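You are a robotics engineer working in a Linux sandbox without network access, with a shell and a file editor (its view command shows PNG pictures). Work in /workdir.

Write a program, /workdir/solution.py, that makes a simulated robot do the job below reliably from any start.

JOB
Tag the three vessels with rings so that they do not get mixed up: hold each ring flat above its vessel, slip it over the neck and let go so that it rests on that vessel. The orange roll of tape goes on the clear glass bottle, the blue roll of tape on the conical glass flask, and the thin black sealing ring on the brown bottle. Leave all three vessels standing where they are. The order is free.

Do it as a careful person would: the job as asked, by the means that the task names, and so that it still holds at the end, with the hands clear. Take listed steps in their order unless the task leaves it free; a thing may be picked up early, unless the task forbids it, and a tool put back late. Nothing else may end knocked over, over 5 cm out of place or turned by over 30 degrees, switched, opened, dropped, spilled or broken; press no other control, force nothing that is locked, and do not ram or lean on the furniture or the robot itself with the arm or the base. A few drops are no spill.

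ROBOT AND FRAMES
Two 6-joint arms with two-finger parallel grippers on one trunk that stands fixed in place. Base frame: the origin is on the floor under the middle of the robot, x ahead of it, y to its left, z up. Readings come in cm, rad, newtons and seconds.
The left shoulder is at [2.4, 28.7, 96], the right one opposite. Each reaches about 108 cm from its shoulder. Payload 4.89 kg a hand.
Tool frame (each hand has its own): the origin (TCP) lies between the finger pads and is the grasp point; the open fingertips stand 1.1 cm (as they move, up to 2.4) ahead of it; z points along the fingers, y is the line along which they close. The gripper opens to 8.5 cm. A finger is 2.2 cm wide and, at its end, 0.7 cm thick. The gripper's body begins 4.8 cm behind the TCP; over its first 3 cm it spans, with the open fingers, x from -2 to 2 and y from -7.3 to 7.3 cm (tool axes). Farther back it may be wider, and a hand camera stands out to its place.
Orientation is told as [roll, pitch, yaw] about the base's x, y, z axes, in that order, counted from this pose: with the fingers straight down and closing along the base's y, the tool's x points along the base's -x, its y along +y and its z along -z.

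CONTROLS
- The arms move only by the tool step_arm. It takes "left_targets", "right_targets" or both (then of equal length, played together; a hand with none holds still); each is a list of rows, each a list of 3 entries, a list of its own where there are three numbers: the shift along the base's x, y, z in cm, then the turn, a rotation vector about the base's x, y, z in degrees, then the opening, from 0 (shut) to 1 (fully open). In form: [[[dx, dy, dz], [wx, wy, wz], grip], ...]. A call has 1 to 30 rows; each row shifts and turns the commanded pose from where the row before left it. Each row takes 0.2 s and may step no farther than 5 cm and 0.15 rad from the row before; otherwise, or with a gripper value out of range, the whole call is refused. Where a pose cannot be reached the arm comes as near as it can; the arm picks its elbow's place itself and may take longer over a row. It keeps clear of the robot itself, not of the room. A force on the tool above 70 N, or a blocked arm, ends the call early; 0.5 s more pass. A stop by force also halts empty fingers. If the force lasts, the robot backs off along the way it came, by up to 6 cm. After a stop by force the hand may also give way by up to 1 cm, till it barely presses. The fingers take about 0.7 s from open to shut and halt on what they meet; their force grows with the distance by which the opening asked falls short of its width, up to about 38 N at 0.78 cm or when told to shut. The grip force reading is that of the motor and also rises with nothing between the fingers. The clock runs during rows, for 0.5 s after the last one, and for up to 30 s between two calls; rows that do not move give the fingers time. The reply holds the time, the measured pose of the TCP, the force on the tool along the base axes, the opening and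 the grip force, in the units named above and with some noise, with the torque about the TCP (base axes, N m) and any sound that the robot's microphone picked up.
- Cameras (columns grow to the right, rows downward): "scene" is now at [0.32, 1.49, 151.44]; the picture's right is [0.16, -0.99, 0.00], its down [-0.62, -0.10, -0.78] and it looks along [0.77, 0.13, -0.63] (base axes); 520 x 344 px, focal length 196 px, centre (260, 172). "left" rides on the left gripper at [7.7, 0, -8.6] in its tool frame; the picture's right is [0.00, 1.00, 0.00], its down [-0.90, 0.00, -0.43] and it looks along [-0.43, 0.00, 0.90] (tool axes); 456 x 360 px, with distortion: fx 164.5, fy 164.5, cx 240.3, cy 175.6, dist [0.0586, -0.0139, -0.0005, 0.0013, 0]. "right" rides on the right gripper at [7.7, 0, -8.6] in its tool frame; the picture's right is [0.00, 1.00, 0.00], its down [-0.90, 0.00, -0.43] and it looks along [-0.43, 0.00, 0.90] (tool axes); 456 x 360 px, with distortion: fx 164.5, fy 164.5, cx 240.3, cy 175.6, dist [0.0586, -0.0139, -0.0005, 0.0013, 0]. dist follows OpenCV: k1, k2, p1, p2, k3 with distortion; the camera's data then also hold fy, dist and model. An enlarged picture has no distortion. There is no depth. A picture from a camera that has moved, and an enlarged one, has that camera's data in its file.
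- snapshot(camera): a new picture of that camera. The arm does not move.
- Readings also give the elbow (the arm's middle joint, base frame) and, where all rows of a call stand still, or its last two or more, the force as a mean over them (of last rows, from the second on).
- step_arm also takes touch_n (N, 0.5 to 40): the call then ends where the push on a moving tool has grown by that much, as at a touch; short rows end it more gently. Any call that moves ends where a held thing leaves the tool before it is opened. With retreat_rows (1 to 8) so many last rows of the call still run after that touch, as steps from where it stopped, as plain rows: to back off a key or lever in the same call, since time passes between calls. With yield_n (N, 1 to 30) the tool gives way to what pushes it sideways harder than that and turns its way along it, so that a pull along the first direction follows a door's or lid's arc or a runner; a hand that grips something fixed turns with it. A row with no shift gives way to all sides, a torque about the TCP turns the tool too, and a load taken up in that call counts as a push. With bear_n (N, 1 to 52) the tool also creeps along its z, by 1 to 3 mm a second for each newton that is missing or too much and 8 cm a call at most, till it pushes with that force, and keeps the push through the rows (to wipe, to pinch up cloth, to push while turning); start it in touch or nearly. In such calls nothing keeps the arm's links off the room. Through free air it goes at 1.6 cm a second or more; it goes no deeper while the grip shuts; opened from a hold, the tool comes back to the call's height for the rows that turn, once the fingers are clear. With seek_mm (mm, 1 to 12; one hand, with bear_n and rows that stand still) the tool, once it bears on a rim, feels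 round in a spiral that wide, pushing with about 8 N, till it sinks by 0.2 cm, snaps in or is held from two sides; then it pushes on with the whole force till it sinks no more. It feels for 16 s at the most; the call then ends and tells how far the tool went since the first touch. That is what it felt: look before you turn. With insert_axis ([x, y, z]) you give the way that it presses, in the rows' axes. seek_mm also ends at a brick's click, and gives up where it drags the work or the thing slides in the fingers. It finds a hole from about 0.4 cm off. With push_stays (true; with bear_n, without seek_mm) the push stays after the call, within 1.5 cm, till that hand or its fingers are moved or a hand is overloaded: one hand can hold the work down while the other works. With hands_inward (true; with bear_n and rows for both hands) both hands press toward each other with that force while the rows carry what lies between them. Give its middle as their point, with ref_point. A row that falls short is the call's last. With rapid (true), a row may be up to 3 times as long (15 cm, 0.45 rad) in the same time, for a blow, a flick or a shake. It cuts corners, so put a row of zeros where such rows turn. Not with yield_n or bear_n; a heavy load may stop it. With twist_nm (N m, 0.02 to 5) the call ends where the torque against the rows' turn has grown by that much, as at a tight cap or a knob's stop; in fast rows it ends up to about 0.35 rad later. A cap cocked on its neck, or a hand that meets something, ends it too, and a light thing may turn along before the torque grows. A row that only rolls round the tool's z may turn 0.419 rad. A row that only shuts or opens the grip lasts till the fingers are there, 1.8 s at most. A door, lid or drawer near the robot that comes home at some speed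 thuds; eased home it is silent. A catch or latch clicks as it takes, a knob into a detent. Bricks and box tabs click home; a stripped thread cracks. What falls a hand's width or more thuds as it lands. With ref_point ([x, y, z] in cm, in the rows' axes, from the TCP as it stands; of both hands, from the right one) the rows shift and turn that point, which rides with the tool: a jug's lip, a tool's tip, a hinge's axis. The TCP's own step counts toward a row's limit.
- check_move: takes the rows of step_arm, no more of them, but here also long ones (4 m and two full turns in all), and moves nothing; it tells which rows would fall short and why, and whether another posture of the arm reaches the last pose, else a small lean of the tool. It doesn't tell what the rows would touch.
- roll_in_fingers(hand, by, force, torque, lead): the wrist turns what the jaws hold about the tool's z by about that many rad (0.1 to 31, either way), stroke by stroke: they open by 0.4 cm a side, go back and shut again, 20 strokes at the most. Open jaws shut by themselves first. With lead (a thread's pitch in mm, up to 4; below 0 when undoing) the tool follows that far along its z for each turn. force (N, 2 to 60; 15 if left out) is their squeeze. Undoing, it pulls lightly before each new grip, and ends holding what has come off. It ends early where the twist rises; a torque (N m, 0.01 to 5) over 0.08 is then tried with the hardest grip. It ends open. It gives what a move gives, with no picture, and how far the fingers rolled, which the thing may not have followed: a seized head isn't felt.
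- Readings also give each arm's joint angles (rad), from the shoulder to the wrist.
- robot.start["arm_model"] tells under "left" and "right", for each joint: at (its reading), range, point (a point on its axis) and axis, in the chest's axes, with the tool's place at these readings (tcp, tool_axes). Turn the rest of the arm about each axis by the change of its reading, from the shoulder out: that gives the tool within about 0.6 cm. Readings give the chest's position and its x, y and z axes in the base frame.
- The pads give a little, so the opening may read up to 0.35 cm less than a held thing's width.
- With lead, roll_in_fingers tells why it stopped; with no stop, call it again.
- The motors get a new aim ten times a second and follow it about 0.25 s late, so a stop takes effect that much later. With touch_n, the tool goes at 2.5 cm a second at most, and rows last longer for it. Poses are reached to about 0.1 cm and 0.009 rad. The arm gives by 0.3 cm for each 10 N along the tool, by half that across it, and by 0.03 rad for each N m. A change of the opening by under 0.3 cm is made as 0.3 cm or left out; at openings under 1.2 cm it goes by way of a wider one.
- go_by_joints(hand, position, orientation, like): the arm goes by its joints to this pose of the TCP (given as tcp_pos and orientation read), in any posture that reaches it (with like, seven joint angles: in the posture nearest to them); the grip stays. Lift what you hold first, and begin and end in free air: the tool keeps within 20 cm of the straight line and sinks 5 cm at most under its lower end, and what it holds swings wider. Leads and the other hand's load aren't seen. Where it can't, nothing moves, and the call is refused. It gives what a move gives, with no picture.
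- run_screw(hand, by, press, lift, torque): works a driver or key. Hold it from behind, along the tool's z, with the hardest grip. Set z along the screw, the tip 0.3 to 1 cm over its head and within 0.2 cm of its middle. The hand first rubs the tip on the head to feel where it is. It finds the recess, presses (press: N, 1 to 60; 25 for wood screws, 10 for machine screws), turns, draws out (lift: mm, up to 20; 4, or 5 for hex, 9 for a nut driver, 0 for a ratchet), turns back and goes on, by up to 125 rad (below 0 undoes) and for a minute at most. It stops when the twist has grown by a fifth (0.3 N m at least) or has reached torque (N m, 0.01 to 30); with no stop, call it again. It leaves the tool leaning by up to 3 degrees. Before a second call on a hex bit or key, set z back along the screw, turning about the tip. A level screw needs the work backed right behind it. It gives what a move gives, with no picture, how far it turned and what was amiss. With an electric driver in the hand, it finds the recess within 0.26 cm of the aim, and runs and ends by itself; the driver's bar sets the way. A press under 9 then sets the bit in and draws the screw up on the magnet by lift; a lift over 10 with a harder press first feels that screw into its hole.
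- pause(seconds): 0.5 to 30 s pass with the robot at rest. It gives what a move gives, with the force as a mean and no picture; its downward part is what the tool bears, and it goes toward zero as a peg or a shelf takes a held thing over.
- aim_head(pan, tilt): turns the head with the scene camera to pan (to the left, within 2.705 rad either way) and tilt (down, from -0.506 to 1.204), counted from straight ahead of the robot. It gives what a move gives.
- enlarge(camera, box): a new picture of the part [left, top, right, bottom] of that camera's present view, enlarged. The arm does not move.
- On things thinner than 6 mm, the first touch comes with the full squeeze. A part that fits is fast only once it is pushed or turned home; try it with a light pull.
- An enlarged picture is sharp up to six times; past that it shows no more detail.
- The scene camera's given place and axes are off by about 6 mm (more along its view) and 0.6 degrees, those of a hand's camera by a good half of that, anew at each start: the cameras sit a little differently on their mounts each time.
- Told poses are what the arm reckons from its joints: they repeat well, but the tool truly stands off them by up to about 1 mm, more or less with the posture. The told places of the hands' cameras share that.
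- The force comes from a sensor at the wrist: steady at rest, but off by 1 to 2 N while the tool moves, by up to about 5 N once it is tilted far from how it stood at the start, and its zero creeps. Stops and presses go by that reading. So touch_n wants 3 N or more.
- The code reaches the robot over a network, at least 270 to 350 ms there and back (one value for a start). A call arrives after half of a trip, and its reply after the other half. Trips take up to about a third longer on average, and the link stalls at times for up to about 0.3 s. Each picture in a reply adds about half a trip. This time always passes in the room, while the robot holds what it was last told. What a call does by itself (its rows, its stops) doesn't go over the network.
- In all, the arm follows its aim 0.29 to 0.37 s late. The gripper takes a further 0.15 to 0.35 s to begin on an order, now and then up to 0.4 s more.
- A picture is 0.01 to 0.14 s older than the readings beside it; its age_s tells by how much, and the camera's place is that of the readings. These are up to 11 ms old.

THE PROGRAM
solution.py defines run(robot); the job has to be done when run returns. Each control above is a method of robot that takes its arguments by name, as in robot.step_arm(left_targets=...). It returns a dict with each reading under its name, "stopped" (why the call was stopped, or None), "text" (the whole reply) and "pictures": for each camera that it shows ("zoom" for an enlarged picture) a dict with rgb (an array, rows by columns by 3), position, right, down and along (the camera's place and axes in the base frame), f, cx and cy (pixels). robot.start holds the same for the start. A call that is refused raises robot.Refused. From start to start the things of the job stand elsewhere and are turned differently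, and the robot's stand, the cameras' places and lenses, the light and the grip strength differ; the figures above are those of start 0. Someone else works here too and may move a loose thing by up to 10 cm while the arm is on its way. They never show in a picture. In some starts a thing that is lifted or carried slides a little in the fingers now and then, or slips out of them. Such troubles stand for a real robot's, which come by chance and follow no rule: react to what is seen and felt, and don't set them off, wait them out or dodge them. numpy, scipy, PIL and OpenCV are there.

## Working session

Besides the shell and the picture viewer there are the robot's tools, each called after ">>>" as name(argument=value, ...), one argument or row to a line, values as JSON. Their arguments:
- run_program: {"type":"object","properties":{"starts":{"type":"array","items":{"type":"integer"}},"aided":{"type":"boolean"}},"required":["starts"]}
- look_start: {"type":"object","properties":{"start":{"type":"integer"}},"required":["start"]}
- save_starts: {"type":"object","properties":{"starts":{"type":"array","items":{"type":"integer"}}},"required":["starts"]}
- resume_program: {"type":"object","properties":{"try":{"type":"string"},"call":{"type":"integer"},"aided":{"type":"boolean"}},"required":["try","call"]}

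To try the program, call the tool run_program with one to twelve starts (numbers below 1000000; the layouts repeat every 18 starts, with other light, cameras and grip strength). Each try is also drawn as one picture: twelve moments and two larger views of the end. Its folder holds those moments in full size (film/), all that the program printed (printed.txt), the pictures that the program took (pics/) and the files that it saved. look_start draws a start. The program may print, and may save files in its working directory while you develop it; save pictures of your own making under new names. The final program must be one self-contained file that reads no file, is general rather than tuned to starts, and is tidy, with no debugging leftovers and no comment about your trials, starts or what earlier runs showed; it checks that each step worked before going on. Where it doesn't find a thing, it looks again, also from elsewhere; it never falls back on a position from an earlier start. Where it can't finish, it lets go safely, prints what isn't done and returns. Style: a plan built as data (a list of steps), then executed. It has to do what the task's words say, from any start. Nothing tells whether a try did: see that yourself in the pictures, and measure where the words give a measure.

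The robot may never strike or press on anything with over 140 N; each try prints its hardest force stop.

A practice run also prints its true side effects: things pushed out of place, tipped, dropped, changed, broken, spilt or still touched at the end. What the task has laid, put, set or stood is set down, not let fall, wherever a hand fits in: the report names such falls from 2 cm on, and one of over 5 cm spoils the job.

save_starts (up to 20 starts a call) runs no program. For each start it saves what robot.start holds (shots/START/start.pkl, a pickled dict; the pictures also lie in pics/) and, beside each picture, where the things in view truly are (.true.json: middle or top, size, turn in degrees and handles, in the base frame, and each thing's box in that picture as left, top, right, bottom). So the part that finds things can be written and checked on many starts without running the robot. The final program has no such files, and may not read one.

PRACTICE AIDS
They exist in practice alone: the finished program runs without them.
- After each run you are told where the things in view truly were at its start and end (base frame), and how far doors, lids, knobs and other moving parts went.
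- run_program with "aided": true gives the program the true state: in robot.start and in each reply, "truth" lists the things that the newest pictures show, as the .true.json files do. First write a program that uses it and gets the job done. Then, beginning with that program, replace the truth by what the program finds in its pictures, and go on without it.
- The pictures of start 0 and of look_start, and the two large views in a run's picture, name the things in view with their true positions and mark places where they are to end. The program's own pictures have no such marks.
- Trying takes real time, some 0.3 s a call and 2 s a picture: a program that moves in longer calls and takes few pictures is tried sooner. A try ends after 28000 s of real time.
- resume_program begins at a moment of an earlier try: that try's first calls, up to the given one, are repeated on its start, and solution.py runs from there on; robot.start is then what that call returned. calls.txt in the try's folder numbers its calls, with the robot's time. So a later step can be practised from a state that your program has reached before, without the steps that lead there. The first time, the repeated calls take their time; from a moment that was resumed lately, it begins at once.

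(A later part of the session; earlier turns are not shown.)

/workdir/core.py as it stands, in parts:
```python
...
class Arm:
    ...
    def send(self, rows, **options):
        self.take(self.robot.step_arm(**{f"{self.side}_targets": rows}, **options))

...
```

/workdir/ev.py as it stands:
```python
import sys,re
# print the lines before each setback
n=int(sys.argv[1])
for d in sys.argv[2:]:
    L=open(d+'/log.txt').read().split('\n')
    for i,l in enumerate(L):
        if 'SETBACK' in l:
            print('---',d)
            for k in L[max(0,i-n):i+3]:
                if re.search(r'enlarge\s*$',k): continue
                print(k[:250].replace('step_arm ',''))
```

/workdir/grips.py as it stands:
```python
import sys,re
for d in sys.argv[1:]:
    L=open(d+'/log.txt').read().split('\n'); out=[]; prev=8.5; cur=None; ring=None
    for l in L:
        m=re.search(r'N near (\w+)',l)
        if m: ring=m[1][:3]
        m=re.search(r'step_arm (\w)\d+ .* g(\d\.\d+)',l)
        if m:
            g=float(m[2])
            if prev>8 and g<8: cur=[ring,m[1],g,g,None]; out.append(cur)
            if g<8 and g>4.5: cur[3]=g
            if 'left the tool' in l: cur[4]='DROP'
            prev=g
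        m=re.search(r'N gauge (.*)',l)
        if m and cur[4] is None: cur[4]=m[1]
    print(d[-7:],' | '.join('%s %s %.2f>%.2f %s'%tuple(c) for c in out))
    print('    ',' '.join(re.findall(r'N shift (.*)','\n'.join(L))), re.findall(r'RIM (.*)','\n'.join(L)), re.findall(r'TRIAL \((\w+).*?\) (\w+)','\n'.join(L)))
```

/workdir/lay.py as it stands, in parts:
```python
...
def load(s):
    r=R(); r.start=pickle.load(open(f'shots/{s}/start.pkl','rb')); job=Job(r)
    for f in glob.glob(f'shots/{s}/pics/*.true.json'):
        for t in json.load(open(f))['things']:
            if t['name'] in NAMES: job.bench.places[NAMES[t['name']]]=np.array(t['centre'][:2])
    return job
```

>>> run_program(
  starts=[54,55,56,58,61,62,69,87],
  aided=true,
)

```text
start 54: the program ran to its end; ended at 223 s after 126 calls; force stops 0; side effects: none; picture: runs/026_start54/film.png
truly, at the start (base frame, cm): polyimide tape middle [60.8, 6.4, 90.9], turned 167.0 degrees; di water bottle middle [69.8, -19.9, 98.4], turned -178.0 degrees; blue cleanroom tape middle [65.3, 28.5, 90.9], turned 145.0 degrees; conical flask middle [73.3, -7.6, 97.2], turned 30.0 degrees; vacuum centring ring middle [71.0, -28.6, 90.3], turned 78.0 degrees; anisole bottle middle [72.1, 13.6, 97.2], turned -93.0 degrees
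truly, at the end (base frame, cm): polyimide tape middle [69.8, -20.0, 104.2], turned 155.0 degrees; di water bottle middle [69.7, -20.0, 98.4], turned -179.0 degrees; blue cleanroom tape middle [73.3, -7.6, 100.8], turned 108.0 degrees; conical flask middle [73.3, -7.6, 97.2], turned 33.0 degrees; vacuum centring ring middle [72.2, 13.6, 102.0], turned 66.0 degrees; anisole bottle middle [72.1, 13.6, 97.2], turned -93.0 degrees
truly, parts that move: bonder logbook cover turns from 0 (shut) to 175 (open) degrees: -0 at the start, -0 to -0 on the way, -0 at the end; wire bonder bond lever turns from 0 (shut) to 50 (open) degrees: -0 at the start, -0 to -0 on the way, -0 at the end; microscope objective turret turns from 0 (shut) to 240 (open) degrees: 0 at the start, 0 to 0 on the way, 0 at the end

start 55: the program ran to its end; ended at 403 s after 207 calls; force stops 0; side effects: none; picture: runs/026_start55/film.png
truly, at the start (base frame, cm): polyimide tape middle [58.1, -4.3, 90.9], turned -164.0 degrees; di water bottle middle [76.5, -31.6, 98.4], turned -18.0 degrees; blue cleanroom tape middle [59.4, 27.2, 90.9], turned 132.0 degrees; conical flask middle [82.0, -4.5, 97.2], turned -155.0 degrees; vacuum centring ring middle [78.5, -17.8, 90.3], turned -163.0 degrees; anisole bottle middle [76.7, 15.6, 97.2], turned -63.0 degrees
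truly, at the end (base frame, cm): polyimide tape middle [76.6, -31.6, 104.2], turned 166.0 degrees; di water bottle middle [76.5, -31.6, 98.4], turned -18.0 degrees; blue cleanroom tape middle [82.1, -4.5, 100.8], turned 117.0 degrees; conical flask middle [82.1, -4.5, 97.2], turned -152.0 degrees; vacuum centring ring middle [85.5, -13.2, 90.3], turned -172.0 degrees; anisole bottle middle [76.7, 15.6, 97.2], turned -63.0 degrees
truly, parts that move: bonder logbook cover turns from 0 (shut) to 175 (open) degrees: -0 at the start, -0 to -0 on the way, -0 at the end; wire bonder bond lever turns from 0 (shut) to 50 (open) degrees: -0 at the start, -0 to -0 on the way, -0 at the end; wire bonder clamp turns from 0 (shut) to 60 (open) degrees: 0 at the start, 0 to 0 on the way, 0 at the end; microscope objective turret turns from 0 (shut) to 240 (open) degrees: 0 at the start, 0 to 0 on the way, 0 at the end
Setback with the sealing ring: it is no longer where it was.
Setback with the sealing ring: the hand met something on its way down.
Setback with the sealing ring: the hand met something on its way down.
Setback with the sealing ring: the hand met something on its way down.
Setback with the sealing ring: the hand met something on its way down.
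Setback with the sealing ring: the hand met something on its way down.
Setback with the sealing ring: the hand met something on its way down.
Not done: the sealing ring is not on the brown bottle.

start 56: the program ran to its end; ended at 413 s after 218 calls; force stops 0; side effects: flask was pushed out of place; picture: runs/026_start56/film.png
truly, at the start (base frame, cm): polyimide tape middle [62.4, -6.4, 90.9], turned -145.0 degrees; di water bottle middle [80.4, -32.6, 98.4], turned 27.0 degrees; blue cleanroom tape middle [65.1, 12.6, 90.9], turned 159.0 degrees; conical flask middle [77.5, 6.6, 97.2], turned -164.0 degrees; vacuum centring ring middle [61.1, -16.4, 90.3], turned -40.0 degrees; anisole bottle middle [63.1, 27.4, 97.2], turned 5.0 degrees
truly, at the end (base frame, cm): polyimide tape middle [80.5, -32.7, 104.2], turned -171.0 degrees; di water bottle middle [80.4, -32.6, 98.4], turned 27.0 degrees; blue cleanroom tape middle [79.4, 5.9, 100.8], turned 80.0 degrees; conical flask middle [79.3, 5.9, 97.2], turned -130.0 degrees; vacuum centring ring middle [63.0, 27.5, 102.0], turned -29.0 degrees; anisole bottle middle [63.1, 27.4, 97.2], turned 6.0 degrees
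truly, parts that move: bonder logbook cover turns from 0 (shut) to 175 (open) degrees: -0 at the start, -0 to -0 on the way, -0 at the end; wire bonder bond lever turns from 0 (shut) to 50 (open) degrees: -0 at the start, -0 to -0 on the way, -0 at the end; wire bonder clamp turns from 0 (shut) to 60 (open) degrees: 0 at the start, 0 to 0 on the way, 0 at the end; microscope objective turret turns from 0 (shut) to 240 (open) degrees: 0 at the start, 0 to 0 on the way, 0 at the end
Setback with the blue tape: the vessel's top does not show through it.

start 58: the program ran to its end; ended at 249 s after 133 calls; force stops 0; side effects: none; picture: runs/026_start58/film.png
truly, at the start (base frame, cm): polyimide tape middle [59.8, -4.5, 90.9], turned -71.0 degrees; di water bottle middle [76.2, -26.3, 98.4], turned -5.0 degrees; blue cleanroom tape middle [80.2, 22.2, 90.9], turned 141.0 degrees; conical flask middle [63.0, -21.4, 97.2], turned 3.0 degrees; vacuum centring ring middle [68.1, 4.2, 90.3], turned -88.0 degrees; anisole bottle middle [76.9, 6.2, 97.2], turned 11.0 degrees
truly, at the end (base frame, cm): polyimide tape middle [76.2, -26.3, 104.2], turned -95.0 degrees; di water bottle middle [76.2, -26.3, 98.4], turned -5.0 degrees; blue cleanroom tape middle [62.9, -21.6, 100.8], turned 110.0 degrees; conical flask middle [62.9, -21.6, 97.2], turned 3.0 degrees; vacuum centring ring middle [77.0, 6.2, 102.0], turned -98.0 degrees; anisole bottle middle [76.9, 6.2, 97.2], turned 11.0 degrees
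truly, parts that move: wire bonder bond lever turns from 0 (shut) to 50 (open) degrees: -0 at the start, -0 to -0 on the way, -0 at the end; bonder logbook cover turns from 0 (shut) to 175 (open) degrees: -0 at the start, -0 to -0 on the way, -0 at the end; wire bonder clamp turns from 0 (shut) to 60 (open) degrees: 0 at the start, 0 to 0 on the way, 0 at the end; microscope objective turret turns from 0 (shut) to 240 (open) degrees: 0 at the start, 0 to 0 on the way, 0 at the end

start 61: the program ran to its end; ended at 360 s after 203 calls; force stops 0; side effects: tape n27 on the floor; picture: runs/026_start61/film.png
truly, at the start (base frame, cm): polyimide tape middle [81.0, -11.7, 90.9], turned -77.0 degrees; di water bottle middle [78.0, -24.1, 98.4], turned 66.0 degrees; blue cleanroom tape middle [59.0, 10.2, 90.9], turned -18.0 degrees; conical flask middle [62.6, -17.0, 97.2], turned -94.0 degrees; vacuum centring ring middle [66.2, -26.8, 90.3], turned -82.0 degrees; anisole bottle middle [73.9, 12.7, 97.2], turned 153.0 degrees
truly, at the end (base frame, cm): polyimide tape middle [78.1, -24.1, 104.2], turned -43.0 degrees; di water bottle middle [78.0, -24.1, 98.4], turned 66.0 degrees; blue cleanroom tape middle [28.4, 17.3, 0.9], turned 82.0 degrees; conical flask middle [63.8, -17.3, 97.2], turned -81.0 degrees; vacuum centring ring middle [74.0, 12.7, 102.0], turned -105.0 degrees; anisole bottle middle [73.9, 12.7, 97.2], turned 153.0 degrees
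truly, parts that move: bonder logbook cover turns from 0 (shut) to 175 (open) degrees: -0 at the start, -0 to -0 on the way, -0 at the end; wire bonder bond lever turns from 0 (shut) to 50 (open) degrees: -0 at the start, -0 to -0 on the way, -0 at the end; wire bonder clamp turns from 0 (shut) to 60 (open) degrees: 0 at the start, 0 to 0 on the way, 0 at the end
Setback with the blue tape: the vessel's top does not show through it.
Not done: the blue tape is not on the conical flask.

start 62: the program ran to its end; ended at 367 s after 195 calls; force stops 0; side effects: none; picture: runs/026_start62/film.png
truly, at the start (base frame, cm): polyimide tape middle [58.8, -1.5, 90.9], turned 100.0 degrees; di water bottle middle [75.8, -31.4, 98.4], turned -169.0 degrees; blue cleanroom tape middle [66.5, 24.2, 90.9], turned -175.0 degrees; conical flask middle [72.0, -11.5, 97.2], turned 160.0 degrees; vacuum centring ring middle [61.7, -15.3, 90.3], turned -169.0 degrees; anisole bottle middle [61.4, 12.4, 97.2], turned -106.0 degrees
truly, at the end (base frame, cm): polyimide tape middle [75.9, -31.4, 104.2], turned 65.0 degrees; di water bottle middle [75.8, -31.4, 98.4], turned -169.0 degrees; blue cleanroom tape middle [72.0, -11.4, 100.8], turned 164.0 degrees; conical flask middle [72.0, -11.4, 97.2], turned 163.0 degrees; vacuum centring ring middle [61.4, 12.4, 102.0], turned -144.0 degrees; anisole bottle middle [61.4, 12.4, 97.2], turned -106.0 degrees
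truly, parts that move: bonder logbook cover turns from 0 (shut) to 175 (open) degrees: -0 at the start, -0 to -0 on the way, -0 at the end; wire bonder bond lever turns from 0 (shut) to 50 (open) degrees: -0 at the start, -0 to -0 on the way, -0 at the end; microscope objective turret turns from 0 (shut) to 240 (open) degrees: 0 at the start, 0 to 0 on the way, 0 at the end
Setback with the orange tape: the vessel's top does not show through it.
Setback with the orange tape: the vessel's top does not show through it.

start 69: the program ran to its end; ended at 360 s after 183 calls; force stops 0; side effects: none; picture: runs/026_start69/film.png
truly, at the start (base frame, cm): polyimide tape middle [60.1, 10.5, 90.9], turned 95.0 degrees; di water bottle middle [65.9, -22.5, 98.4], turned -68.0 degrees; blue cleanroom tape middle [78.5, 22.7, 90.9], turned 158.0 degrees; conical flask middle [75.7, -4.0, 97.2], turned 57.0 degrees; vacuum centring ring middle [75.3, -15.7, 90.3], turned -82.0 degrees; anisole bottle middle [79.7, 11.9, 97.2], turned -52.0 degrees
truly, at the end (base frame, cm): polyimide tape middle [65.9, -22.6, 104.2], turned 66.0 degrees; di water bottle middle [65.9, -22.5, 98.4], turned -68.0 degrees; blue cleanroom tape middle [76.1, -4.5, 100.8], turned 151.0 degrees; conical flask middle [76.1, -4.4, 97.2], turned 90.0 degrees; vacuum centring ring middle [79.6, 12.0, 102.0], turned 22.0 degrees; anisole bottle middle [79.7, 11.9, 97.2], turned -52.0 degrees
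truly, parts that move: wire bonder bond lever turns from 0 (shut) to 50 (open) degrees: -0 at the start, -0 to -0 on the way, -0 at the end; bonder logbook cover turns from 0 (shut) to 175 (open) degrees: -0 at the start, -0 to -0 on the way, -0 at the end; wire bonder clamp turns from 0 (shut) to 60 (open) degrees: 0 at the start, 0 to 0 on the way, 0 at the end

start 87: the program ran to its end; ended at 509 s after 270 calls; force stops 0; side effects: none; picture: runs/026_start87/film.png
truly, at the start (base frame, cm): polyimide tape middle [60.1, 10.5, 90.9], turned 95.0 degrees; di water bottle middle [65.9, -22.5, 98.4], turned -68.0 degrees; blue cleanroom tape middle [78.5, 22.7, 90.9], turned 158.0 degrees; conical flask middle [75.7, -4.0, 97.2], turned 57.0 degrees; vacuum centring ring middle [75.3, -15.7, 90.3], turned -82.0 degrees; anisole bottle middle [79.7, 11.9, 97.2], turned -52.0 degrees
truly, at the end (base frame, cm): polyimide tape middle [66.0, -22.6, 104.2], turned 58.0 degrees; di water bottle middle [65.9, -22.5, 98.4], turned -68.0 degrees; blue cleanroom tape middle [91.6, 10.5, 90.9], turned 59.0 degrees; conical flask middle [75.5, -4.4, 97.2], turned 70.0 degrees; vacuum centring ring middle [79.7, 12.1, 102.0], turned 26.0 degrees; anisole bottle middle [79.7, 11.9, 97.2], turned -52.0 degrees
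truly, parts that move: wire bonder bond lever turns from 0 (shut) to 50 (open) degrees: -0 at the start, -0 to -0 on the way, -0 at the end; bonder logbook cover turns from 0 (shut) to 175 (open) degrees: -0 at the start, -0 to -0 on the way, -0 at the end; wire bonder clamp turns from 0 (shut) to 60 (open) degrees: 0 at the start, 0 to 0 on the way, 0 at the end
Setback with the blue tape: the vessel's top does not show through it.
Setback with the sealing ring: it is not in the fingers.
Setback with the blue tape: there is no room for the hand.
Setback with the blue tape: there is no room for the hand.
Setback with the blue tape: there is no room for the hand.
Setback with the blue tape: there is no room for the hand.
Setback with the blue tape: there is no room for the hand.
Setback with the blue tape: there is no room for the hand.
Not done: the blue tape is not on the conical flask.
```

```bash
cd /workdir && python3 grips.py runs/026_* | grep -v "^start" | cut -c1-400; grep -h REGRIP runs/026*/log.txt; python3 ev.py 22 runs/026_start56 runs/026_start61 | sed 's/STOP stopped in row/STOP/; s/: the force on.*//' | cut -c1-190
```

```text
     [0.04 0.30 -0.16] [-0.00 -0.04 0.02] ['-0.25', '-0.28'] [('conical', 'PASS'), ('clear', 'PASS')]
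     [-0.40 -0.32 0.30] [-0.24 -0.00 0.76] ['0.05', '0.00'] [('conical', 'PASS'), ('clear', 'PASS')]
     [0.02 0.30 0.80] [0.76 0.10 -0.02] ['-0.06', '-0.18', '-0.04'] [('conical', 'fail'), ('conical', 'fail'), ('clear', 'PASS'), ('conical', 'fail'), ('conical', 'fail'), ('conical', 'PASS')]
     [0.24 0.48 -0.26] [0.44 -0.38 0.46] ['-0.21', '-0.20'] [('conical', 'PASS'), ('clear', 'PASS')]
     [-0.18 0.32 0.48] ['-0.31', '-0.37'] [('conical', 'fail'), ('clear', 'PASS')]
     [-0.26 -0.18 0.28] [0.28 -0.08 0.02] ['-0.22', '-0.04'] [('conical', 'PASS'), ('clear', 'PASS')]
     [0.28 0.06 -0.38] [0.12 0.30 0.46] ['-0.38', '-0.13'] [('conical', 'fail'), ('conical', 'fail'), ('conical', 'PASS'), ('clear', 'PASS')]
     [0.50 0.44 -0.28] [0.28 0.40 -0.10] ['-0.32', '-0.27'] [('conical', 'fail'), ('clear', 'PASS')]
 244.3 N REGRIP [0.05 0.05 0.00]
 287.9 N REGRIP [-0.10 0.05 0.00]
--- runs/026_start56
  89.5 N top [77.75 6.97] [0.06 0.10]
  91.3 C47 pause | fla 78.7 5.8 97.2 -148 0  
  94.1 C48 l14 [77.81, 6.26, 107.36] [-0.192, 0.667, -2.801] F[-1.7, 0.0, 1.3] g6.76 | blu 77.8 6.4 105.9 168 10 STOP 10 (left hand)
  95.8 C49 l4 [77.75, 6.34, 107.28] [-0.159, 0.67, -2.848] F[-2.3, -0.7, 0.8] g6.76 | blu 77.7 6.5 105.9 164 8  
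  95.8 N roll 0.41
  97.6 C50 l4 [77.65, 6.47, 107.24] [-0.14, 0.677, -2.908] F[-1.9, 0.0, 1.1] g6.76 | blu 77.6 6.5 105.8 159 7  
  97.6 N roll 0.37
  99.4 C51 l4 [77.52, 6.54, 107.17] [-0.108, 0.686, -2.955] F[-1.7, -1.0, 2.7] g6.76 | blu 77.6 6.6 105.7 155 6; fla 78.7 5.8 97.3 -148 0  
  99.4 N roll 0.29
 101.2 C52 l4 [77.46, 6.6, 107.12] [-0.087, 0.686, -3.012] F[-2.7, -0.7, 1.0] g6.76 | blu 77.5 6.6 105.7 151 5; fla 78.7 5.8 97.2 -148 0  
 101.2 N roll 0.24
 102.4 C53 l1 [77.49, 6.96, 107.09] [0.015, 0.684, -2.917] F[-2.4, -0.8, 0.5] g6.76 | blu 77.5 6.9 105.7 153 0  
 104.2 C54 l9 [77.49, 6.95, 106.88] [0.017, 0.684, -2.917] F[-2.7, -0.8, 2.3] g6.76 | blu 77.5 6.9 105.5 153 0 STOP 5 (left hand)
 104.2 N TRIAL (conical flask) fail 1 -0.01
 106.2 C55 l5 [77.52, 6.96, 107.69] [0.015, 0.684, -2.917] F[-2.5, -0.2, 0.7] g6.76 | blu 77.6 6.9 106.3 153 0  
 107.4 C56 l1 [77.53, 6.96, 107.67] [0.012, 0.676, -2.918] F[-2.2, -0.3, 0.2] g6.76 | blu 77.6 6.9 106.2 153 1  
 107.4 C57 enlarge | blu 77.6 6.9 106.3 153 1  
 107.4 N face 0.77 1.00
 107.4 N under 0.80 1.99
 107.4 N gauge [-1.33 -0.02 2.06] [0.31 0.26]
 107.4 N mouth 0.13 1.02
 107.4 N top None None
 107.4 N SETBACK blue tape the vessel's top does not show through it
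 109.3 C58 pause   
 111.3 C59 l30 [77.54, 6.94, 106.91] [0.014, 0.675, -2.918] F[-3.3, -0.7, 2.0] g6.76 | blu 77.6 6.9 105.5 153 1 STOP 6 (left hand)
--- runs/026_start61
  67.3 N top [62.77 -16.87] [0.02 -0.04]
  69.3 C35 pause   
  73.4 C36 r15 [62.77, -17.2, 106.84] [-0.18, 0.688, -2.594] F[3.3, 0.2, 1.4] g6.76 | blu 62.6 -16.9 105.4 -49 8; fla 62.6 -16.9 97.3 -94 1  
  75.2 C37 r4 [62.73, -17.1, 106.71] [-0.146, 0.684, -2.506] F[3.3, -0.9, 1.0] g6.76 | blu 62.6 -16.9 105.3 -45 7  
  75.2 N roll -0.19
  77.2 C38 r4 [62.66, -17.0, 106.77] [-0.119, 0.689, -2.415] F[4.4, 0.1, 4.6] g6.76 | blu 62.6 -16.8 105.3 -41 5; fla 62.6 -16.8 97.3 -90 1  
  77.2 N roll -0.14
  79.2 C39 r4 [62.58, -16.91, 106.79] [-0.1, 0.685, -2.332] F[3.6, 1.7, 3.7] g6.76 | blu 62.5 -16.7 105.3 -37 5; fla 62.5 -16.7 97.3 -86 1  
  79.2 N roll -0.12
  81.0 C40 r4 [62.54, -16.85, 106.85] [-0.075, 0.684, -2.246] F[3.4, 0.4, 1.9] g6.76 | blu 62.4 -16.7 105.4 -33 4; fla 62.5 -16.7 97.3 -82 1  
  81.0 N roll -0.07
  82.3 C41 r1 [62.59, -17.09, 106.98] [-0.003, 0.696, -2.236] F[1.6, 0.6, 5.7] g6.76 | blu 62.6 -17 105.5 -35 1; fla 62.8 -17.2 97.4 -84 3  
  83.9 C42 r7 [62.6, -17.15, 106.95] [0.007, 0.698, -2.23] F[3.4, -0.2, 2.7] g6.79 | fla 62.9 -17.2 97.4 -84 2 STOP 4 (right hand)
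  83.9 N TRIAL (conical flask) fail 0 0.03
  85.8 C43 r4 [62.67, -17.05, 107.66] [0.009, 0.7, -2.229] F[2.9, 0.1, -0.6] g6.79 | blu 62.7 -16.9 106.2 -35 1; fla 62.9 -17.1 98.1 -84 2  
  87.0 C44 r1 [62.67, -17.05, 107.65] [0.009, 0.698, -2.23] F[3.0, -0.1, -0.8] g6.79   
  87.0 C45 enlarge | blu 62.7 -16.9 106.3 -35 1; fla 63.7 -17.3 97.2 -83 0  
  87.0 N face 0.56 1.02
  87.0 N under 0.38 2.02
  87.0 N gauge [-1.59 -0.03 2.24] [0.71 0.18]
  87.0 N mouth 0.19 0.98
  87.0 N top None None
  87.0 N SETBACK blue tape the vessel's top does not show through it
  89.1 C46 pause | blu 62.7 -16.9 106.2 -35 1  
  91.3 C47 r30 [62.65, -17.05, 106.92] [0.009, 0.7, -2.229] F[2.8, 0.1, 2.5] g6.79 | blu 62.7 -16.9 105.5 -35 1 STOP 7 (right hand)
```

```bash
cd /workdir && f() { grep -v "enlarge *$" runs/$1/log.txt | grep -v "N face\|N under\|N near\|N found" | awk -v a=$2 -v b=$3 '$1>=a && $1<=b' | sed 's/step_arm //; s/STOP stopped in row/STOP/; s/ ([a-z]* hand): the force on.*//; s/; \(org\|clr\|seal\|brn\) [^;]*//g' | cut -c1-170; }; echo == 56; f 026_start56 62 91; echo == 61; f 026_start61 89 125
```

```text
== 56
  63.2 C29 l2 [77.44, 6.8, 107.72] [-0.003, 0.691, -2.805] F[-2.7, -0.4, 0.7] g6.76 | blu 77.5 6.7 106.2 160 1  
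  63.2 N gauge [-1.36 -0.01 2.09] [0.17 0.14]
  63.2 N mouth 0.85 0.98
  63.2 N top [77.70 6.92] [-0.03 0.03]
  64.9 C31 l1 [77.55, 6.48, 107.69] [-0.003, 0.691, -2.805] F[-2.5, -0.3, 0.6] g6.76 | blu 77.6 6.4 106.2 160 1  
  67.8 C32 l15 [77.57, 6.5, 106.92] [-0.004, 0.693, -2.806] F[-2.6, -0.2, 2.2] g6.76 | blu 77.6 6.5 105.5 160 1 STOP 10
  67.8 N RIM -0.06
  69.6 C33 l4 [77.58, 6.53, 107.74] [-0.004, 0.691, -2.805] F[-2.7, -0.4, -0.1] g6.76 | blu 77.6 6.5 106.3 160 1  
  70.8 C34 l1 [77.43, 6.79, 107.73] [-0.005, 0.691, -2.927] F[-2.8, 0.0, 0.7] g6.76 | blu 77.5 6.7 106.3 153 1  
  70.8 N gauge [-1.36 -0.01 2.09] [0.14 0.05]
  70.8 N mouth 0.85 0.98
  70.8 N top [77.72 6.88] [0.02 -0.04]
  72.6 C36 pause   
  76.4 C37 l14 [77.46, 6.56, 106.83] [-0.189, 0.688, -3.046] F[-1.9, -0.7, 0.2] g6.76 | blu 77.5 6.7 105.4 153 9; fla 77.5 6.7 97.3 -165 1  
  78.2 C38 l4 [77.49, 6.64, 106.71] [-0.166, 0.688, -2.96] F[-2.0, 0.0, 3.4] g6.76 | blu 77.5 6.8 105.2 157 8; fla 77.5 6.8 97.3 -162 1  
  78.2 N roll -0.19
  80.0 C39 l4 [77.46, 6.76, 106.72] [-0.147, 0.686, -2.88] F[-1.9, 0.6, 4.4] g6.76 | blu 77.5 6.9 105.3 161 7; fla 77.5 6.9 97.3 -158 1  
  80.0 N roll -0.18
  81.8 C40 l4 [77.47, 6.82, 106.78] [-0.117, 0.683, -2.791] F[-1.6, 1.4, 4.0] g6.76 | blu 77.5 6.9 105.3 165 6; fla 77.6 6.9 97.3 -154 1  
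  81.8 N roll -0.13
  83.5 C41 l4 [77.52, 6.94, 106.84] [-0.091, 0.682, -2.704] F[-2.1, 0.8, 4.2] g6.76 | blu 77.5 7 105.4 169 4; fla 77.7 6.9 97.4 -150 2  
  83.5 N roll -0.08
  84.7 C42 l1 [77.39, 6.77, 106.9] [-0.024, 0.689, -2.695] F[-3.8, 2.4, 5.1] g6.76 | blu 77.4 6.8 105.5 167 2; fla 77.7 6.6 97.4 -151 3  
  86.3 C43 l7 [77.45, 6.71, 106.91] [-0.012, 0.69, -2.688] F[-2.4, -0.4, 2.5] g6.76 | blu 77.5 6.7 105.5 167 2; fla 77.8 6.5 97.4 -151 3 STOP 4
  86.3 N TRIAL (conical flask) fail 0 -0.01
  88.3 C44 l5 [77.52, 6.68, 107.67] [-0.003, 0.686, -2.681] F[-2.4, -0.3, -0.9] g6.76 | blu 77.6 6.7 106.2 167 1; fla 77.8 6.5 98.2 -151 3  
  89.5 C45 l1 [77.52, 6.71, 107.7] [0.012, 0.689, -2.672] F[-2.4, -0.2, -0.7] g6.76 | blu 77.6 6.7 106.3 167 1; fla 77.9 6.4 98.2 -151 3  
  89.5 N gauge [-1.33 -0.03 2.07] [-0.42 -0.39]
  89.5 N mouth 0.87 1.06
  89.5 N top [77.75 6.97] [0.06 0.10]
== 61
  89.1 C46 pause | blu 62.7 -16.9 106.2 -35 1  
  91.3 C47 r30 [62.65, -17.05, 106.92] [0.009, 0.7, -2.229] F[2.8, 0.1, 2.5] g6.79 | blu 62.7 -16.9 105.5 -35 1 STOP 7
  93.2 C48 r2 [62.65, -17.05, 106.92] [0.009, 0.7, -2.229] F[2.9, 0.1, 1.5] g8.52 | blu 30.5 6.5 6 1 130; fla 63.8 -17.3 97.2 -81 0  
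  95.0 C49 r4 [62.62, -17.09, 112.69] [0.009, 0.698, -2.229] F[2.9, 0.0, 0.9] g8.52 | blu 28.4 17.3 0.9 82 0  
  98.6 C50 r13 [44.66, -43.45, 142.62] [0.012, 0.799, -2.141] F[3.2, 0.3, 0.8] g8.52   
 100.0 C51 aim_head   
 100.0 C52 snapshot   
 100.0 N patch blue tape [43.65 -56.81] 0.00
 110.2 C59 l8 [51.94, 24.11, 136.4] [0.002, 0.624, 2.29] F[-1.6, -0.3, -0.2] g8.52   
 112.9 C60 r8 [51.96, -24.03, 136.69] [0.005, 0.627, -2.283] F[1.7, -0.1, 1.4] g8.52   
 114.2 C61 aim_head   
 114.2 C62 snapshot   
 114.2 N patch blue tape [43.75 -8.00] 0.07
 123.0 C69 l9 [66.02, 46.49, 138.31] [0.0, 0.733, 1.721] F[-2.1, 0.5, -1.1] g8.52   
```

```bash
cd /workdir && f() { grep -v "enlarge *$" runs/$1/log.txt | grep -v "N face\|N under\|N near\|N found" | awk -v a=$2 -v b=$3 '$1>=a && $1<=b' | sed 's/step_arm //; s/STOP stopped in row/STOP/; s/ ([a-z]* hand): the force on.*//; s/; \(org\|clr\|seal\|brn\) [^;]*//g' | cut -c1-170; }; echo == 87; f 026_start87 62 112; echo == 69; f 026_start69 62 135 | grep -v "roll\|pause\|mouth"
```

```text
== 87
  62.0 C32 l4 [75.53, -4.23, 107.81] [-0.007, 0.705, 2.23] F[0.1, -1.0, -0.3] g6.69 | blu 75.6 -4.3 106.3 139 0  
  63.2 C33 l1 [75.63, -3.95, 107.8] [-0.021, 0.71, 2.1] F[-0.2, -0.4, 0.6] g6.69 | blu 75.7 -4 106.3 132 1  
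  63.2 N gauge [-1.66 -0.03 2.24] [-0.36 0.01]
  63.2 N mouth 0.94 0.98
  63.2 N top [75.86 -4.09] [-0.02 0.00]
  65.1 C35 pause   
  69.0 C36 l15 [75.48, -4.11, 106.85] [-0.203, 0.696, 1.983] F[-0.1, -0.7, 0.2] g6.69 | blu 75.7 -4 105.3 132 9; fla 75.8 -4 97.3 57 1  
  70.8 C37 l4 [75.55, -4.03, 106.72] [-0.18, 0.698, 2.066] F[-0.5, -1.7, 2.0] g6.69 | blu 75.8 -4 105.2 136 8; fla 75.8 -4 97.3 59 1  
  70.8 N roll -0.21
  72.5 C38 l4 [75.66, -4.0, 106.78] [-0.148, 0.695, 2.155] F[0.1, -1.1, 2.4] g6.69 | blu 75.8 -3.9 105.3 140 7; fla 75.9 -3.9 97.3 61 1  
  72.5 N roll -0.16
  74.3 C39 l4 [75.67, -3.9, 106.83] [-0.131, 0.702, 2.236] F[1.2, -1.7, 4.1] g6.65 | blu 75.8 -3.9 105.3 144 6; fla 75.9 -3.9 97.3 65 1  
  74.3 N roll -0.11
  76.0 C40 l4 [75.88, -3.91, 106.87] [-0.098, 0.693, 2.325] F[0.6, -1.1, 3.8] g6.65 | blu 76 -3.9 105.3 147 5; fla 76 -4 97.3 69 1  
  76.0 N roll -0.08
  77.2 C41 l1 [75.62, -3.93, 107.0] [-0.026, 0.705, 2.346] F[1.0, 0.5, 5.3] g6.65 | blu 75.7 -4 105.5 146 2; fla 75.6 -4.2 97.4 68 3  
  78.8 C42 l7 [75.62, -3.96, 107.0] [-0.012, 0.707, 2.351] F[-0.2, -1.7, 2.3] g6.65 | blu 75.7 -4 105.5 146 1; fla 75.6 -4.2 97.4 68 2 STOP 4
  78.8 N TRIAL (conical flask) fail 0 0.04
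  80.6 C43 l4 [75.68, -3.95, 107.7] [-0.012, 0.707, 2.353] F[-0.3, -0.8, -1.3] g6.65 | blu 75.7 -4 106.2 146 1; fla 75.6 -4.3 98.1 68 2  
  81.7 C44 l1 [75.68, -3.96, 107.69] [-0.012, 0.707, 2.353] F[-0.2, -0.7, -1.7] g6.65 | fla 75.6 -4.2 98.1 68 2  
  81.7 C45 enlarge | fla 75.6 -4.4 97.3 70 0  
  81.7 N gauge [-1.66 -0.05 2.25] [-0.56 0.16]
  81.7 N mouth 0.16 1.06
  81.7 N top None None
  81.7 N SETBACK blue tape the vessel's top does not show through it
  83.6 C46 pause | fla 75.5 -4.4 97.2 70 0  
  85.7 C47 l30 [75.61, -3.95, 107.02] [-0.012, 0.707, 2.353] F[0.0, -0.7, 1.7] g6.65 | blu 75.7 -4 105.5 146 1 STOP 6
  87.4 C48 l2 [75.61, -3.95, 107.02] [-0.012, 0.707, 2.353] F[-0.1, -0.7, 1.0] g8.51 | blu 91.4 9.8 91.3 69 4  
  89.2 C49 l4 [75.67, -3.96, 112.74] [-0.012, 0.705, 2.353] F[0.4, -0.6, -0.1] g8.51 | blu 91.6 10.5 90.9 59 0  
  94.3 C50 l20 [44.71, 43.3, 142.81] [0.003, 0.803, 2.148] F[0.2, -0.7, 0.4] g8.51   
  95.6 C51 aim_head   
  95.6 C52 snapshot   
  95.6 N patch blue tape [91.28 10.06] 0.67
  95.6 N way 2.79 right (45.00 40.00) (45.00 40.00)
 107.6 C59 r19 [59.71, 10.52, 111.36] [0.0, 0.698, -1.921] F[2.8, -0.4, -2.2] g8.51   
== 69
  63.4 C32 l4 [75.48, -4.07, 107.74] [-0.018, 0.696, 2.222] F[0.6, 1.5, -1.9] g6.65 | blu 75.6 -4.1 106.2 140 1  
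  64.5 C33 l1 [75.73, -3.9, 107.83] [-0.012, 0.693, 2.098] F[0.4, 1.6, -1.8] g6.65 | blu 75.8 -4 106.3 132 1  
  64.5 N gauge [-1.58 -0.03 2.35] [0.23 0.15]
  64.5 N top [75.93 -4.11] [-0.04 -0.03]
  70.3 C36 l15 [75.51, -4.03, 106.82] [-0.197, 0.675, 1.979] F[0.0, 1.3, -1.9] g6.65 | blu 75.7 -4 105.3 132 9; fla 75.8 -4 97.3 57 1  
  72.1 C37 l4 [75.57, -4.02, 106.69] [-0.176, 0.681, 2.063] F[0.1, 0.5, 2.2] g6.65 | blu 75.8 -4 105.2 136 8; fla 75.9 -4 97.3 60 1  
  73.9 C38 l4 [75.7, -4.05, 106.75] [-0.15, 0.681, 2.149] F[0.2, 0.8, 0.9] g6.65 | blu 75.9 -4 105.3 140 7; fla 76 -4 97.3 62 1  
  75.8 C39 l4 [75.78, -3.93, 106.82] [-0.119, 0.677, 2.236] F[0.9, 1.1, 0.5] g6.65 | blu 75.9 -3.9 105.3 144 5; fla 76 -3.9 97.3 65 1  
  77.5 C40 l4 [75.89, -3.85, 106.86] [-0.098, 0.676, 2.321] F[0.9, 0.9, 1.9] g6.65 | blu 76 -3.8 105.3 148 4; fla 76.1 -3.9 97.3 69 1  
  78.7 C41 l1 [75.7, -3.87, 106.88] [-0.023, 0.683, 2.334] F[0.9, 1.9, 2.2] g6.60 | blu 75.8 -3.9 105.4 147 2; fla 75.7 -4.1 97.4 68 2  
  80.4 C42 l7 [75.66, -3.99, 106.84] [-0.012, 0.684, 2.339] F[0.5, 0.5, 0.4] g6.60 | blu 75.7 -4 105.4 148 2; fla 75.7 -4.2 97.3 69 2 STOP 4
  80.4 N TRIAL (conical flask) fail 0 -0.10
  82.3 C43 l5 [75.68, -4.0, 107.7] [-0.012, 0.684, 2.339] F[0.4, 1.3, -3.8] g6.60 | blu 75.7 -4 106.3 148 2; fla 75.7 -4.2 98.2 69 2  
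  83.5 C44 l1 [75.7, -4.01, 107.66] [-0.005, 0.691, 2.353] F[0.3, 1.0, -3.4] g6.60 | blu 75.7 -4 106.2 148 2; fla 75.8 -4.2 98.2 70 2  
  83.5 N gauge [-1.56 -0.08 2.26] [-1.56 -0.36]
  83.5 N top [76.05 -4.00] [0.16 0.14]
  88.1 C47 l13 [75.41, -4.38, 107.23] [-0.187, 0.668, 2.236] F[0.7, 1.3, 1.0] g6.60 | blu 75.6 -4.2 105.8 148 10; fla 76.1 -4.8 97.2 71 0 STOP 9
  89.9 C48 l4 [75.46, -4.25, 107.18] [-0.159, 0.67, 2.183] F[0.2, 1.0, -1.5] g6.60 | blu 75.6 -4.1 105.8 144 9; fla 76.1 -4.7 97.2 71 0  
  91.9 C49 l4 [75.51, -4.15, 107.12] [-0.135, 0.678, 2.135] F[0.5, 0.6, 2.0] g6.60 | blu 75.6 -4.1 105.7 140 8  
  93.6 C50 l4 [75.59, -4.05, 107.11] [-0.119, 0.677, 2.072] F[-0.1, 1.2, -0.2] g6.60 | blu 75.7 -4 105.7 136 7  
  95.5 C51 l4 [75.73, -3.9, 107.03] [-0.084, 0.687, 2.025] F[0.9, 0.5, 1.5] g6.60 | blu 75.8 -3.9 105.6 132 5; fla 76.1 -4.7 97.3 71 0  
  96.7 C52 l1 [75.94, -3.87, 106.91] [0.03, 0.672, 2.126] F[-0.3, 1.2, -0.7] g6.60 | blu 75.9 -3.9 105.5 134 1; fla 76.1 -4.7 97.2 71 0  
  98.5 C53 l9 [75.96, -3.86, 106.9] [0.028, 0.674, 2.124] F[0.4, 1.6, 0.0] g6.60  STOP 5
  98.5 N TRIAL (conical flask) fail 1 0.04
 100.2 C54 l4 [75.95, -3.86, 107.63] [0.028, 0.672, 2.124] F[0.2, 1.7, -2.1] g6.60 | blu 75.9 -3.9 106.2 134 1  
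 101.5 C55 l1 [75.95, -3.86, 107.62] [0.028, 0.672, 2.124] F[0.2, 1.6, -2.2] g6.60   
 101.5 N gauge [-1.56 -0.08 2.25] [0.25 0.12]
 101.5 N top [76.30 -4.80] [0.23 -0.79]
 107.7 C58 l17 [76.19, -4.68, 106.76] [0.129, 0.66, 2.189] F[0.4, 1.5, -1.3] g6.60 | blu 76.1 -4.7 105.3 134 4; fla 76 -4.7 97.3 71 0  
 109.5 C59 l4 [76.12, -4.68, 106.71] [0.11, 0.668, 2.244] F[-0.4, 1.3, 1.3] g6.60 | blu 76 -4.7 105.3 138 3; fla 76 -4.7 97.3 74 0  
 111.3 C60 l4 [75.99, -4.74, 106.74] [0.089, 0.67, 2.307] F[-0.7, 1.9, 1.7] g6.60 | blu 75.9 -4.8 105.3 142 3; fla 75.9 -4.7 97.3 79 1  
 113.1 C61 l4 [75.86, -4.81, 106.76] [0.058, 0.675, 2.354] F[-0.5, 1.4, 0.5] g6.60 | blu 75.8 -4.8 105.3 146 2; fla 75.8 -4.7 97.3 83 1  
 114.9 C62 l4 [75.74, -4.95, 106.78] [0.037, 0.679, 2.409] F[-0.1, 1.4, 0.9] g6.60 | blu 75.7 -5 105.4 150 2; fla 75.7 -4.8 97.3 87 1  
 116.0 C63 l1 [76.17, -4.64, 106.73] [0.031, 0.676, 2.374] F[-1.6, 0.6, 1.5] g6.60 | blu 76.1 -4.7 105.3 148 2; fla 76.1 -4.5 97.3 85 1  
 117.7 C64 l7 [76.24, -4.63, 106.62] [0.019, 0.672, 2.368] F[0.3, 1.5, -3.3] g6.39 | blu 76.1 -4.4 105.2 154 3; fla 76 -4.4 97.4 90 0 STOP 5
 117.7 N wiggle -0.23
 119.5 C65 l4 [76.23, -4.63, 106.02] [0.019, 0.674, 2.314] F[0.4, 1.3, -1.6] g6.39 | blu 76.1 -4.4 104.6 151 3; fla 76.1 -4.4 97.3 89 0  
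 120.8 C66 l2 [76.23, -4.61, 105.78] [0.017, 0.674, 2.314] F[-0.2, 1.7, -1.8] g6.39 | blu 76.1 -4.4 104.4 151 3  
 120.8 N TRIAL (conical flask) PASS 2 -1.07
 125.1 C67 l19 [76.27, -4.68, 102.23] [0.019, 0.673, 2.316] F[0.6, 1.1, -0.5] g6.39 | blu 76.1 -4.5 100.8 151 3; fla 76.1 -4.4 97.2 90 0 STOP 17
 125.1 N lowered -0.02
 127.0 C68 l2 [76.27, -4.68, 102.23] [0.019, 0.673, 2.314] F[0.3, 1.1, -1.1] g8.51   
 129.3 C69 l7 [76.23, -4.67, 112.68] [0.019, 0.673, 2.314] F[0.3, 1.4, -1.7] g8.51   
 134.1 C70 l19 [44.59, 43.41, 142.7] [-0.003, 0.806, 2.143] F[0.1, 1.3, -1.7] g8.51   
```

```bash
cd /workdir && cat e_thread.py tally.py; python3 tally.py runs/01[3-6]* 2>&1 | tail -30; ls runs/014_start28 runs/016_start19; python3 - <<'E'
import json,glob
for f in glob.glob('/workdir/shots/0/pics/*scene*.true.json'):
    for t in json.load(open(f))['things']: print(t)
E
```

```text
def rel():
    T=_state["truth"]; return int((T["blu"][3]-T["fla"][3]+7)%15-7)
def bear(arm,force,turn,drift):
    arm.send([[(drift/4).tolist(),(turn/4).tolist(),arm.opening]]*4,bear_n=float(np.clip(force,1,12)),insert_axis=[0,0,-1],ref_point=(arm.axes@arm.nip).tolist()); arm.aim=arm.tcp,arm.axes
def trial(job,vessel,axes,var,sense,side):
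    arm=job.arm; rim=job.rim
    job.centre_over(vessel,axes,(0.8,)); axes=job.levelled(axes)
    arm.take(job.robot.pause(seconds=0.5)); bias=arm.upward_force
    big,small,mode=var
    low=unit(at(axes[:,1],0))*side
    hinge=np.cross(UP,low); c=at(job.top,rim); r0=rel(); tr=[]; f0=_state["truth"]["fla"]
    z0=.12
    A=rotation(hinge,big)@axes; B=rotation(hinge,small)@axes
    ok=arm.follow([(c+.25*low+.7*UP,A),(c+.25*low+z0*UP,A),(c-.15*low+z0*UP,A),(c-.15*low-.1*UP,B)],step=.15,touch_n=3)
    tr.append(arm.place()[2]-rim)
    if mode=='twist':
        for _ in range(4):
            bear(arm,bias+2.5,4*sense*UP,-.05*low); tr.append((arm.place()[2]-rim,rel()))
            if arm.place()[2]<rim-.22: break
    if mode=='roll':
        for k in range(4):
            bear(arm,bias+2.5,4*sense*UP-1.2*hinge,-.05*low); tr.append((arm.place()[2]-rim,rel()))
            if arm.place()[2]<rim-.3: break
    if mode=='peck':
        for k in range(7):
            Z=rotation(UP,2.3*k*sense)
            arm.follow([(c-.15*low+(z0)*UP,Z@A),(c-.15*low+.05*UP,Z@B),(c-.15*low-.4*UP,Z@B)],step=.12,touch_n=3); tr.append((arm.place()[2]-rim,rel()))
            if arm.place()[2]<rim-.22: break
    back=rotation(UP,-2*sense*(mode!='peck'))
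    arm.go(at(c,arm.aimed()[2]),job.levelled(back@arm.aim[1]))
    arm.go(at(arm.aimed(),rim-1.0),step=.15,touch_n=5)
    d=arm.place()[2]-rim; w=0
    while -.8<d<-.15 and w<2:
        bear(arm,bias+4,3*sense*(-1)**w*UP,0*UP); arm.go(at(arm.aimed(),rim-1.0),step=.15,touch_n=5); d=arm.place()[2]-rim; w+=1
    f1=_state["truth"]["fla"]
    note("TRIAL",var,"PASS" if d<-.8 else "fail",side,sense,"rel",r0,d,'w',w,tr,'mv',apart(f0,f1),int(f1[3]-f0[3]))
    job.top=arm.place()[:2]
    arm.go(at(arm.aimed(),rim+.8),step=.2)
    if d<-.3: arm.take(job.robot.pause(seconds=1))
VARS=[(10,5,'twist'),(10,8,'twist'),(10,8,'roll'),(10,5,'peck')]
def _run(robot):
    job=Job(robot); job.survey(); ring,vessel=PAIRS[0]
    for a in(Job.choose,Job.pick,Job.carry): a(job,ring,vessel)
    arm=job.arm; sq=arm.aim[1]; job.centre_over(vessel,sq,(2.,.8)); rim=BENCH+vessel.height
    arm.go(at(job.top,rim-.6)+.3*unit(at(sq[:,1],0)),job.levelled(sq),step=.12,touch_n=3); job.rim=arm.place()[2]; note("RIM",job.rim-rim); arm.go(at(job.top,rim+.8))
    for i in range(6):
        for j,var in enumerate(VARS):
            sense=(-1)**(i+j)
            try: trial(job,vessel,rotation(UP,-sense*(7+(i*5+j*3)%8-4))@sq,var,sense,(-1)**(i//2))
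            except Setback as e: note("SETBACK",e); return
import sys,re,collections
C=collections.defaultdict(list)
for d in sys.argv[1:]:
    for l in open(d+'/log.txt'):
        if 'TRIAL' in l: C[re.search(r'TRIAL (\(.*?\))',l)[1]].append((d[-2:],'PASS' in l))
        elif re.search('RIM|SETBACK|way|shift',l): print(d[-7:],l.strip()[:100])
for k,v in C.items(): print(k,sum(p for _,p in v),len(v),{s:''.join('.P'[p] for t,p in v if t==s) for s,_ in v})
Traceback (most recent call last):
  File "/workdir/tally.py", line 4, in <module>
    for l in open(d+'/log.txt'):
             ~~~~^^^^^^^^^^^^^^
FileNotFoundError: [Errno 2] No such file or directory: 'runs/013_start20/log.txt'
runs/014_start28:
calls.txt
film
film.png
pics
printed.txt
solution.py
survey.pkl

runs/016_start19:
calls.txt
film
film.png
log.txt
pics
pics.pkl
printed.txt
solution.py
{'name': 'polyimide tape', 'centre': [60.8, 6.4, 90.9], 'size': [6.8, 6.8, 1.9], 'yaw': 167.0, 'tilt': 0, 'foot_top_z': [90.0, 91.9], 'box': [265, 186, 281, 200]}
{'name': 'di water bottle', 'centre': [69.8, -19.9, 98.4], 'size': [7.8, 7.6, 16.8], 'yaw': -178.0, 'tilt': 0, 'foot_top_z': [90.0, 106.8], 'box': [324, 154, 348, 193]}
{'name': 'blue cleanroom tape', 'centre': [65.3, 28.5, 90.9], 'size': [6.8, 6.8, 1.9], 'yaw': 145.0, 'tilt': 0, 'foot_top_z': [90.0, 91.9], 'box': [219, 174, 234, 187]}
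{'name': 'conical flask', 'centre': [73.3, -7.6, 97.2], 'size': [8.4, 8.4, 14.5], 'yaw': 30.0, 'tilt': 0, 'foot_top_z': [90.0, 104.5], 'box': [296, 152, 314, 185]}
{'name': 'vacuum centring ring', 'centre': [71.0, -28.6, 90.3], 'size': [5.9, 5.1, 0.7], 'yaw': 78.0, 'tilt': 0, 'foot_top_z': [90.0, 90.7], 'box': [345, 183, 359, 192]}
{'name': 'anisole bottle', 'centre': [72.1, 13.6, 97.2], 'size': [6.8, 6.8, 14.5], 'yaw': -93.0, 'tilt': 0, 'foot_top_z': [90.0, 104.5], 'box': [253, 150, 268, 180]}
{'name': 'run sheet of lot A', 'centre': [71.0, -42.0, 90.0], 'corners': [[61.6, -50.8, 90.0], [82.4, -47.9, 90.1], [80.4, -33.2, 90.0], [59.6, -36.2, 90.0]], 'top_z': 90.1, 'own_corners': [[59.6, -36.2, 90.0], [61.6, -50.8, 90.0], [82.4, -47.9, 90.1], [80.4, -33.2, 90.0]], 'lies_open': 1.0, 'box': [359, 176, 414, 210]}
```

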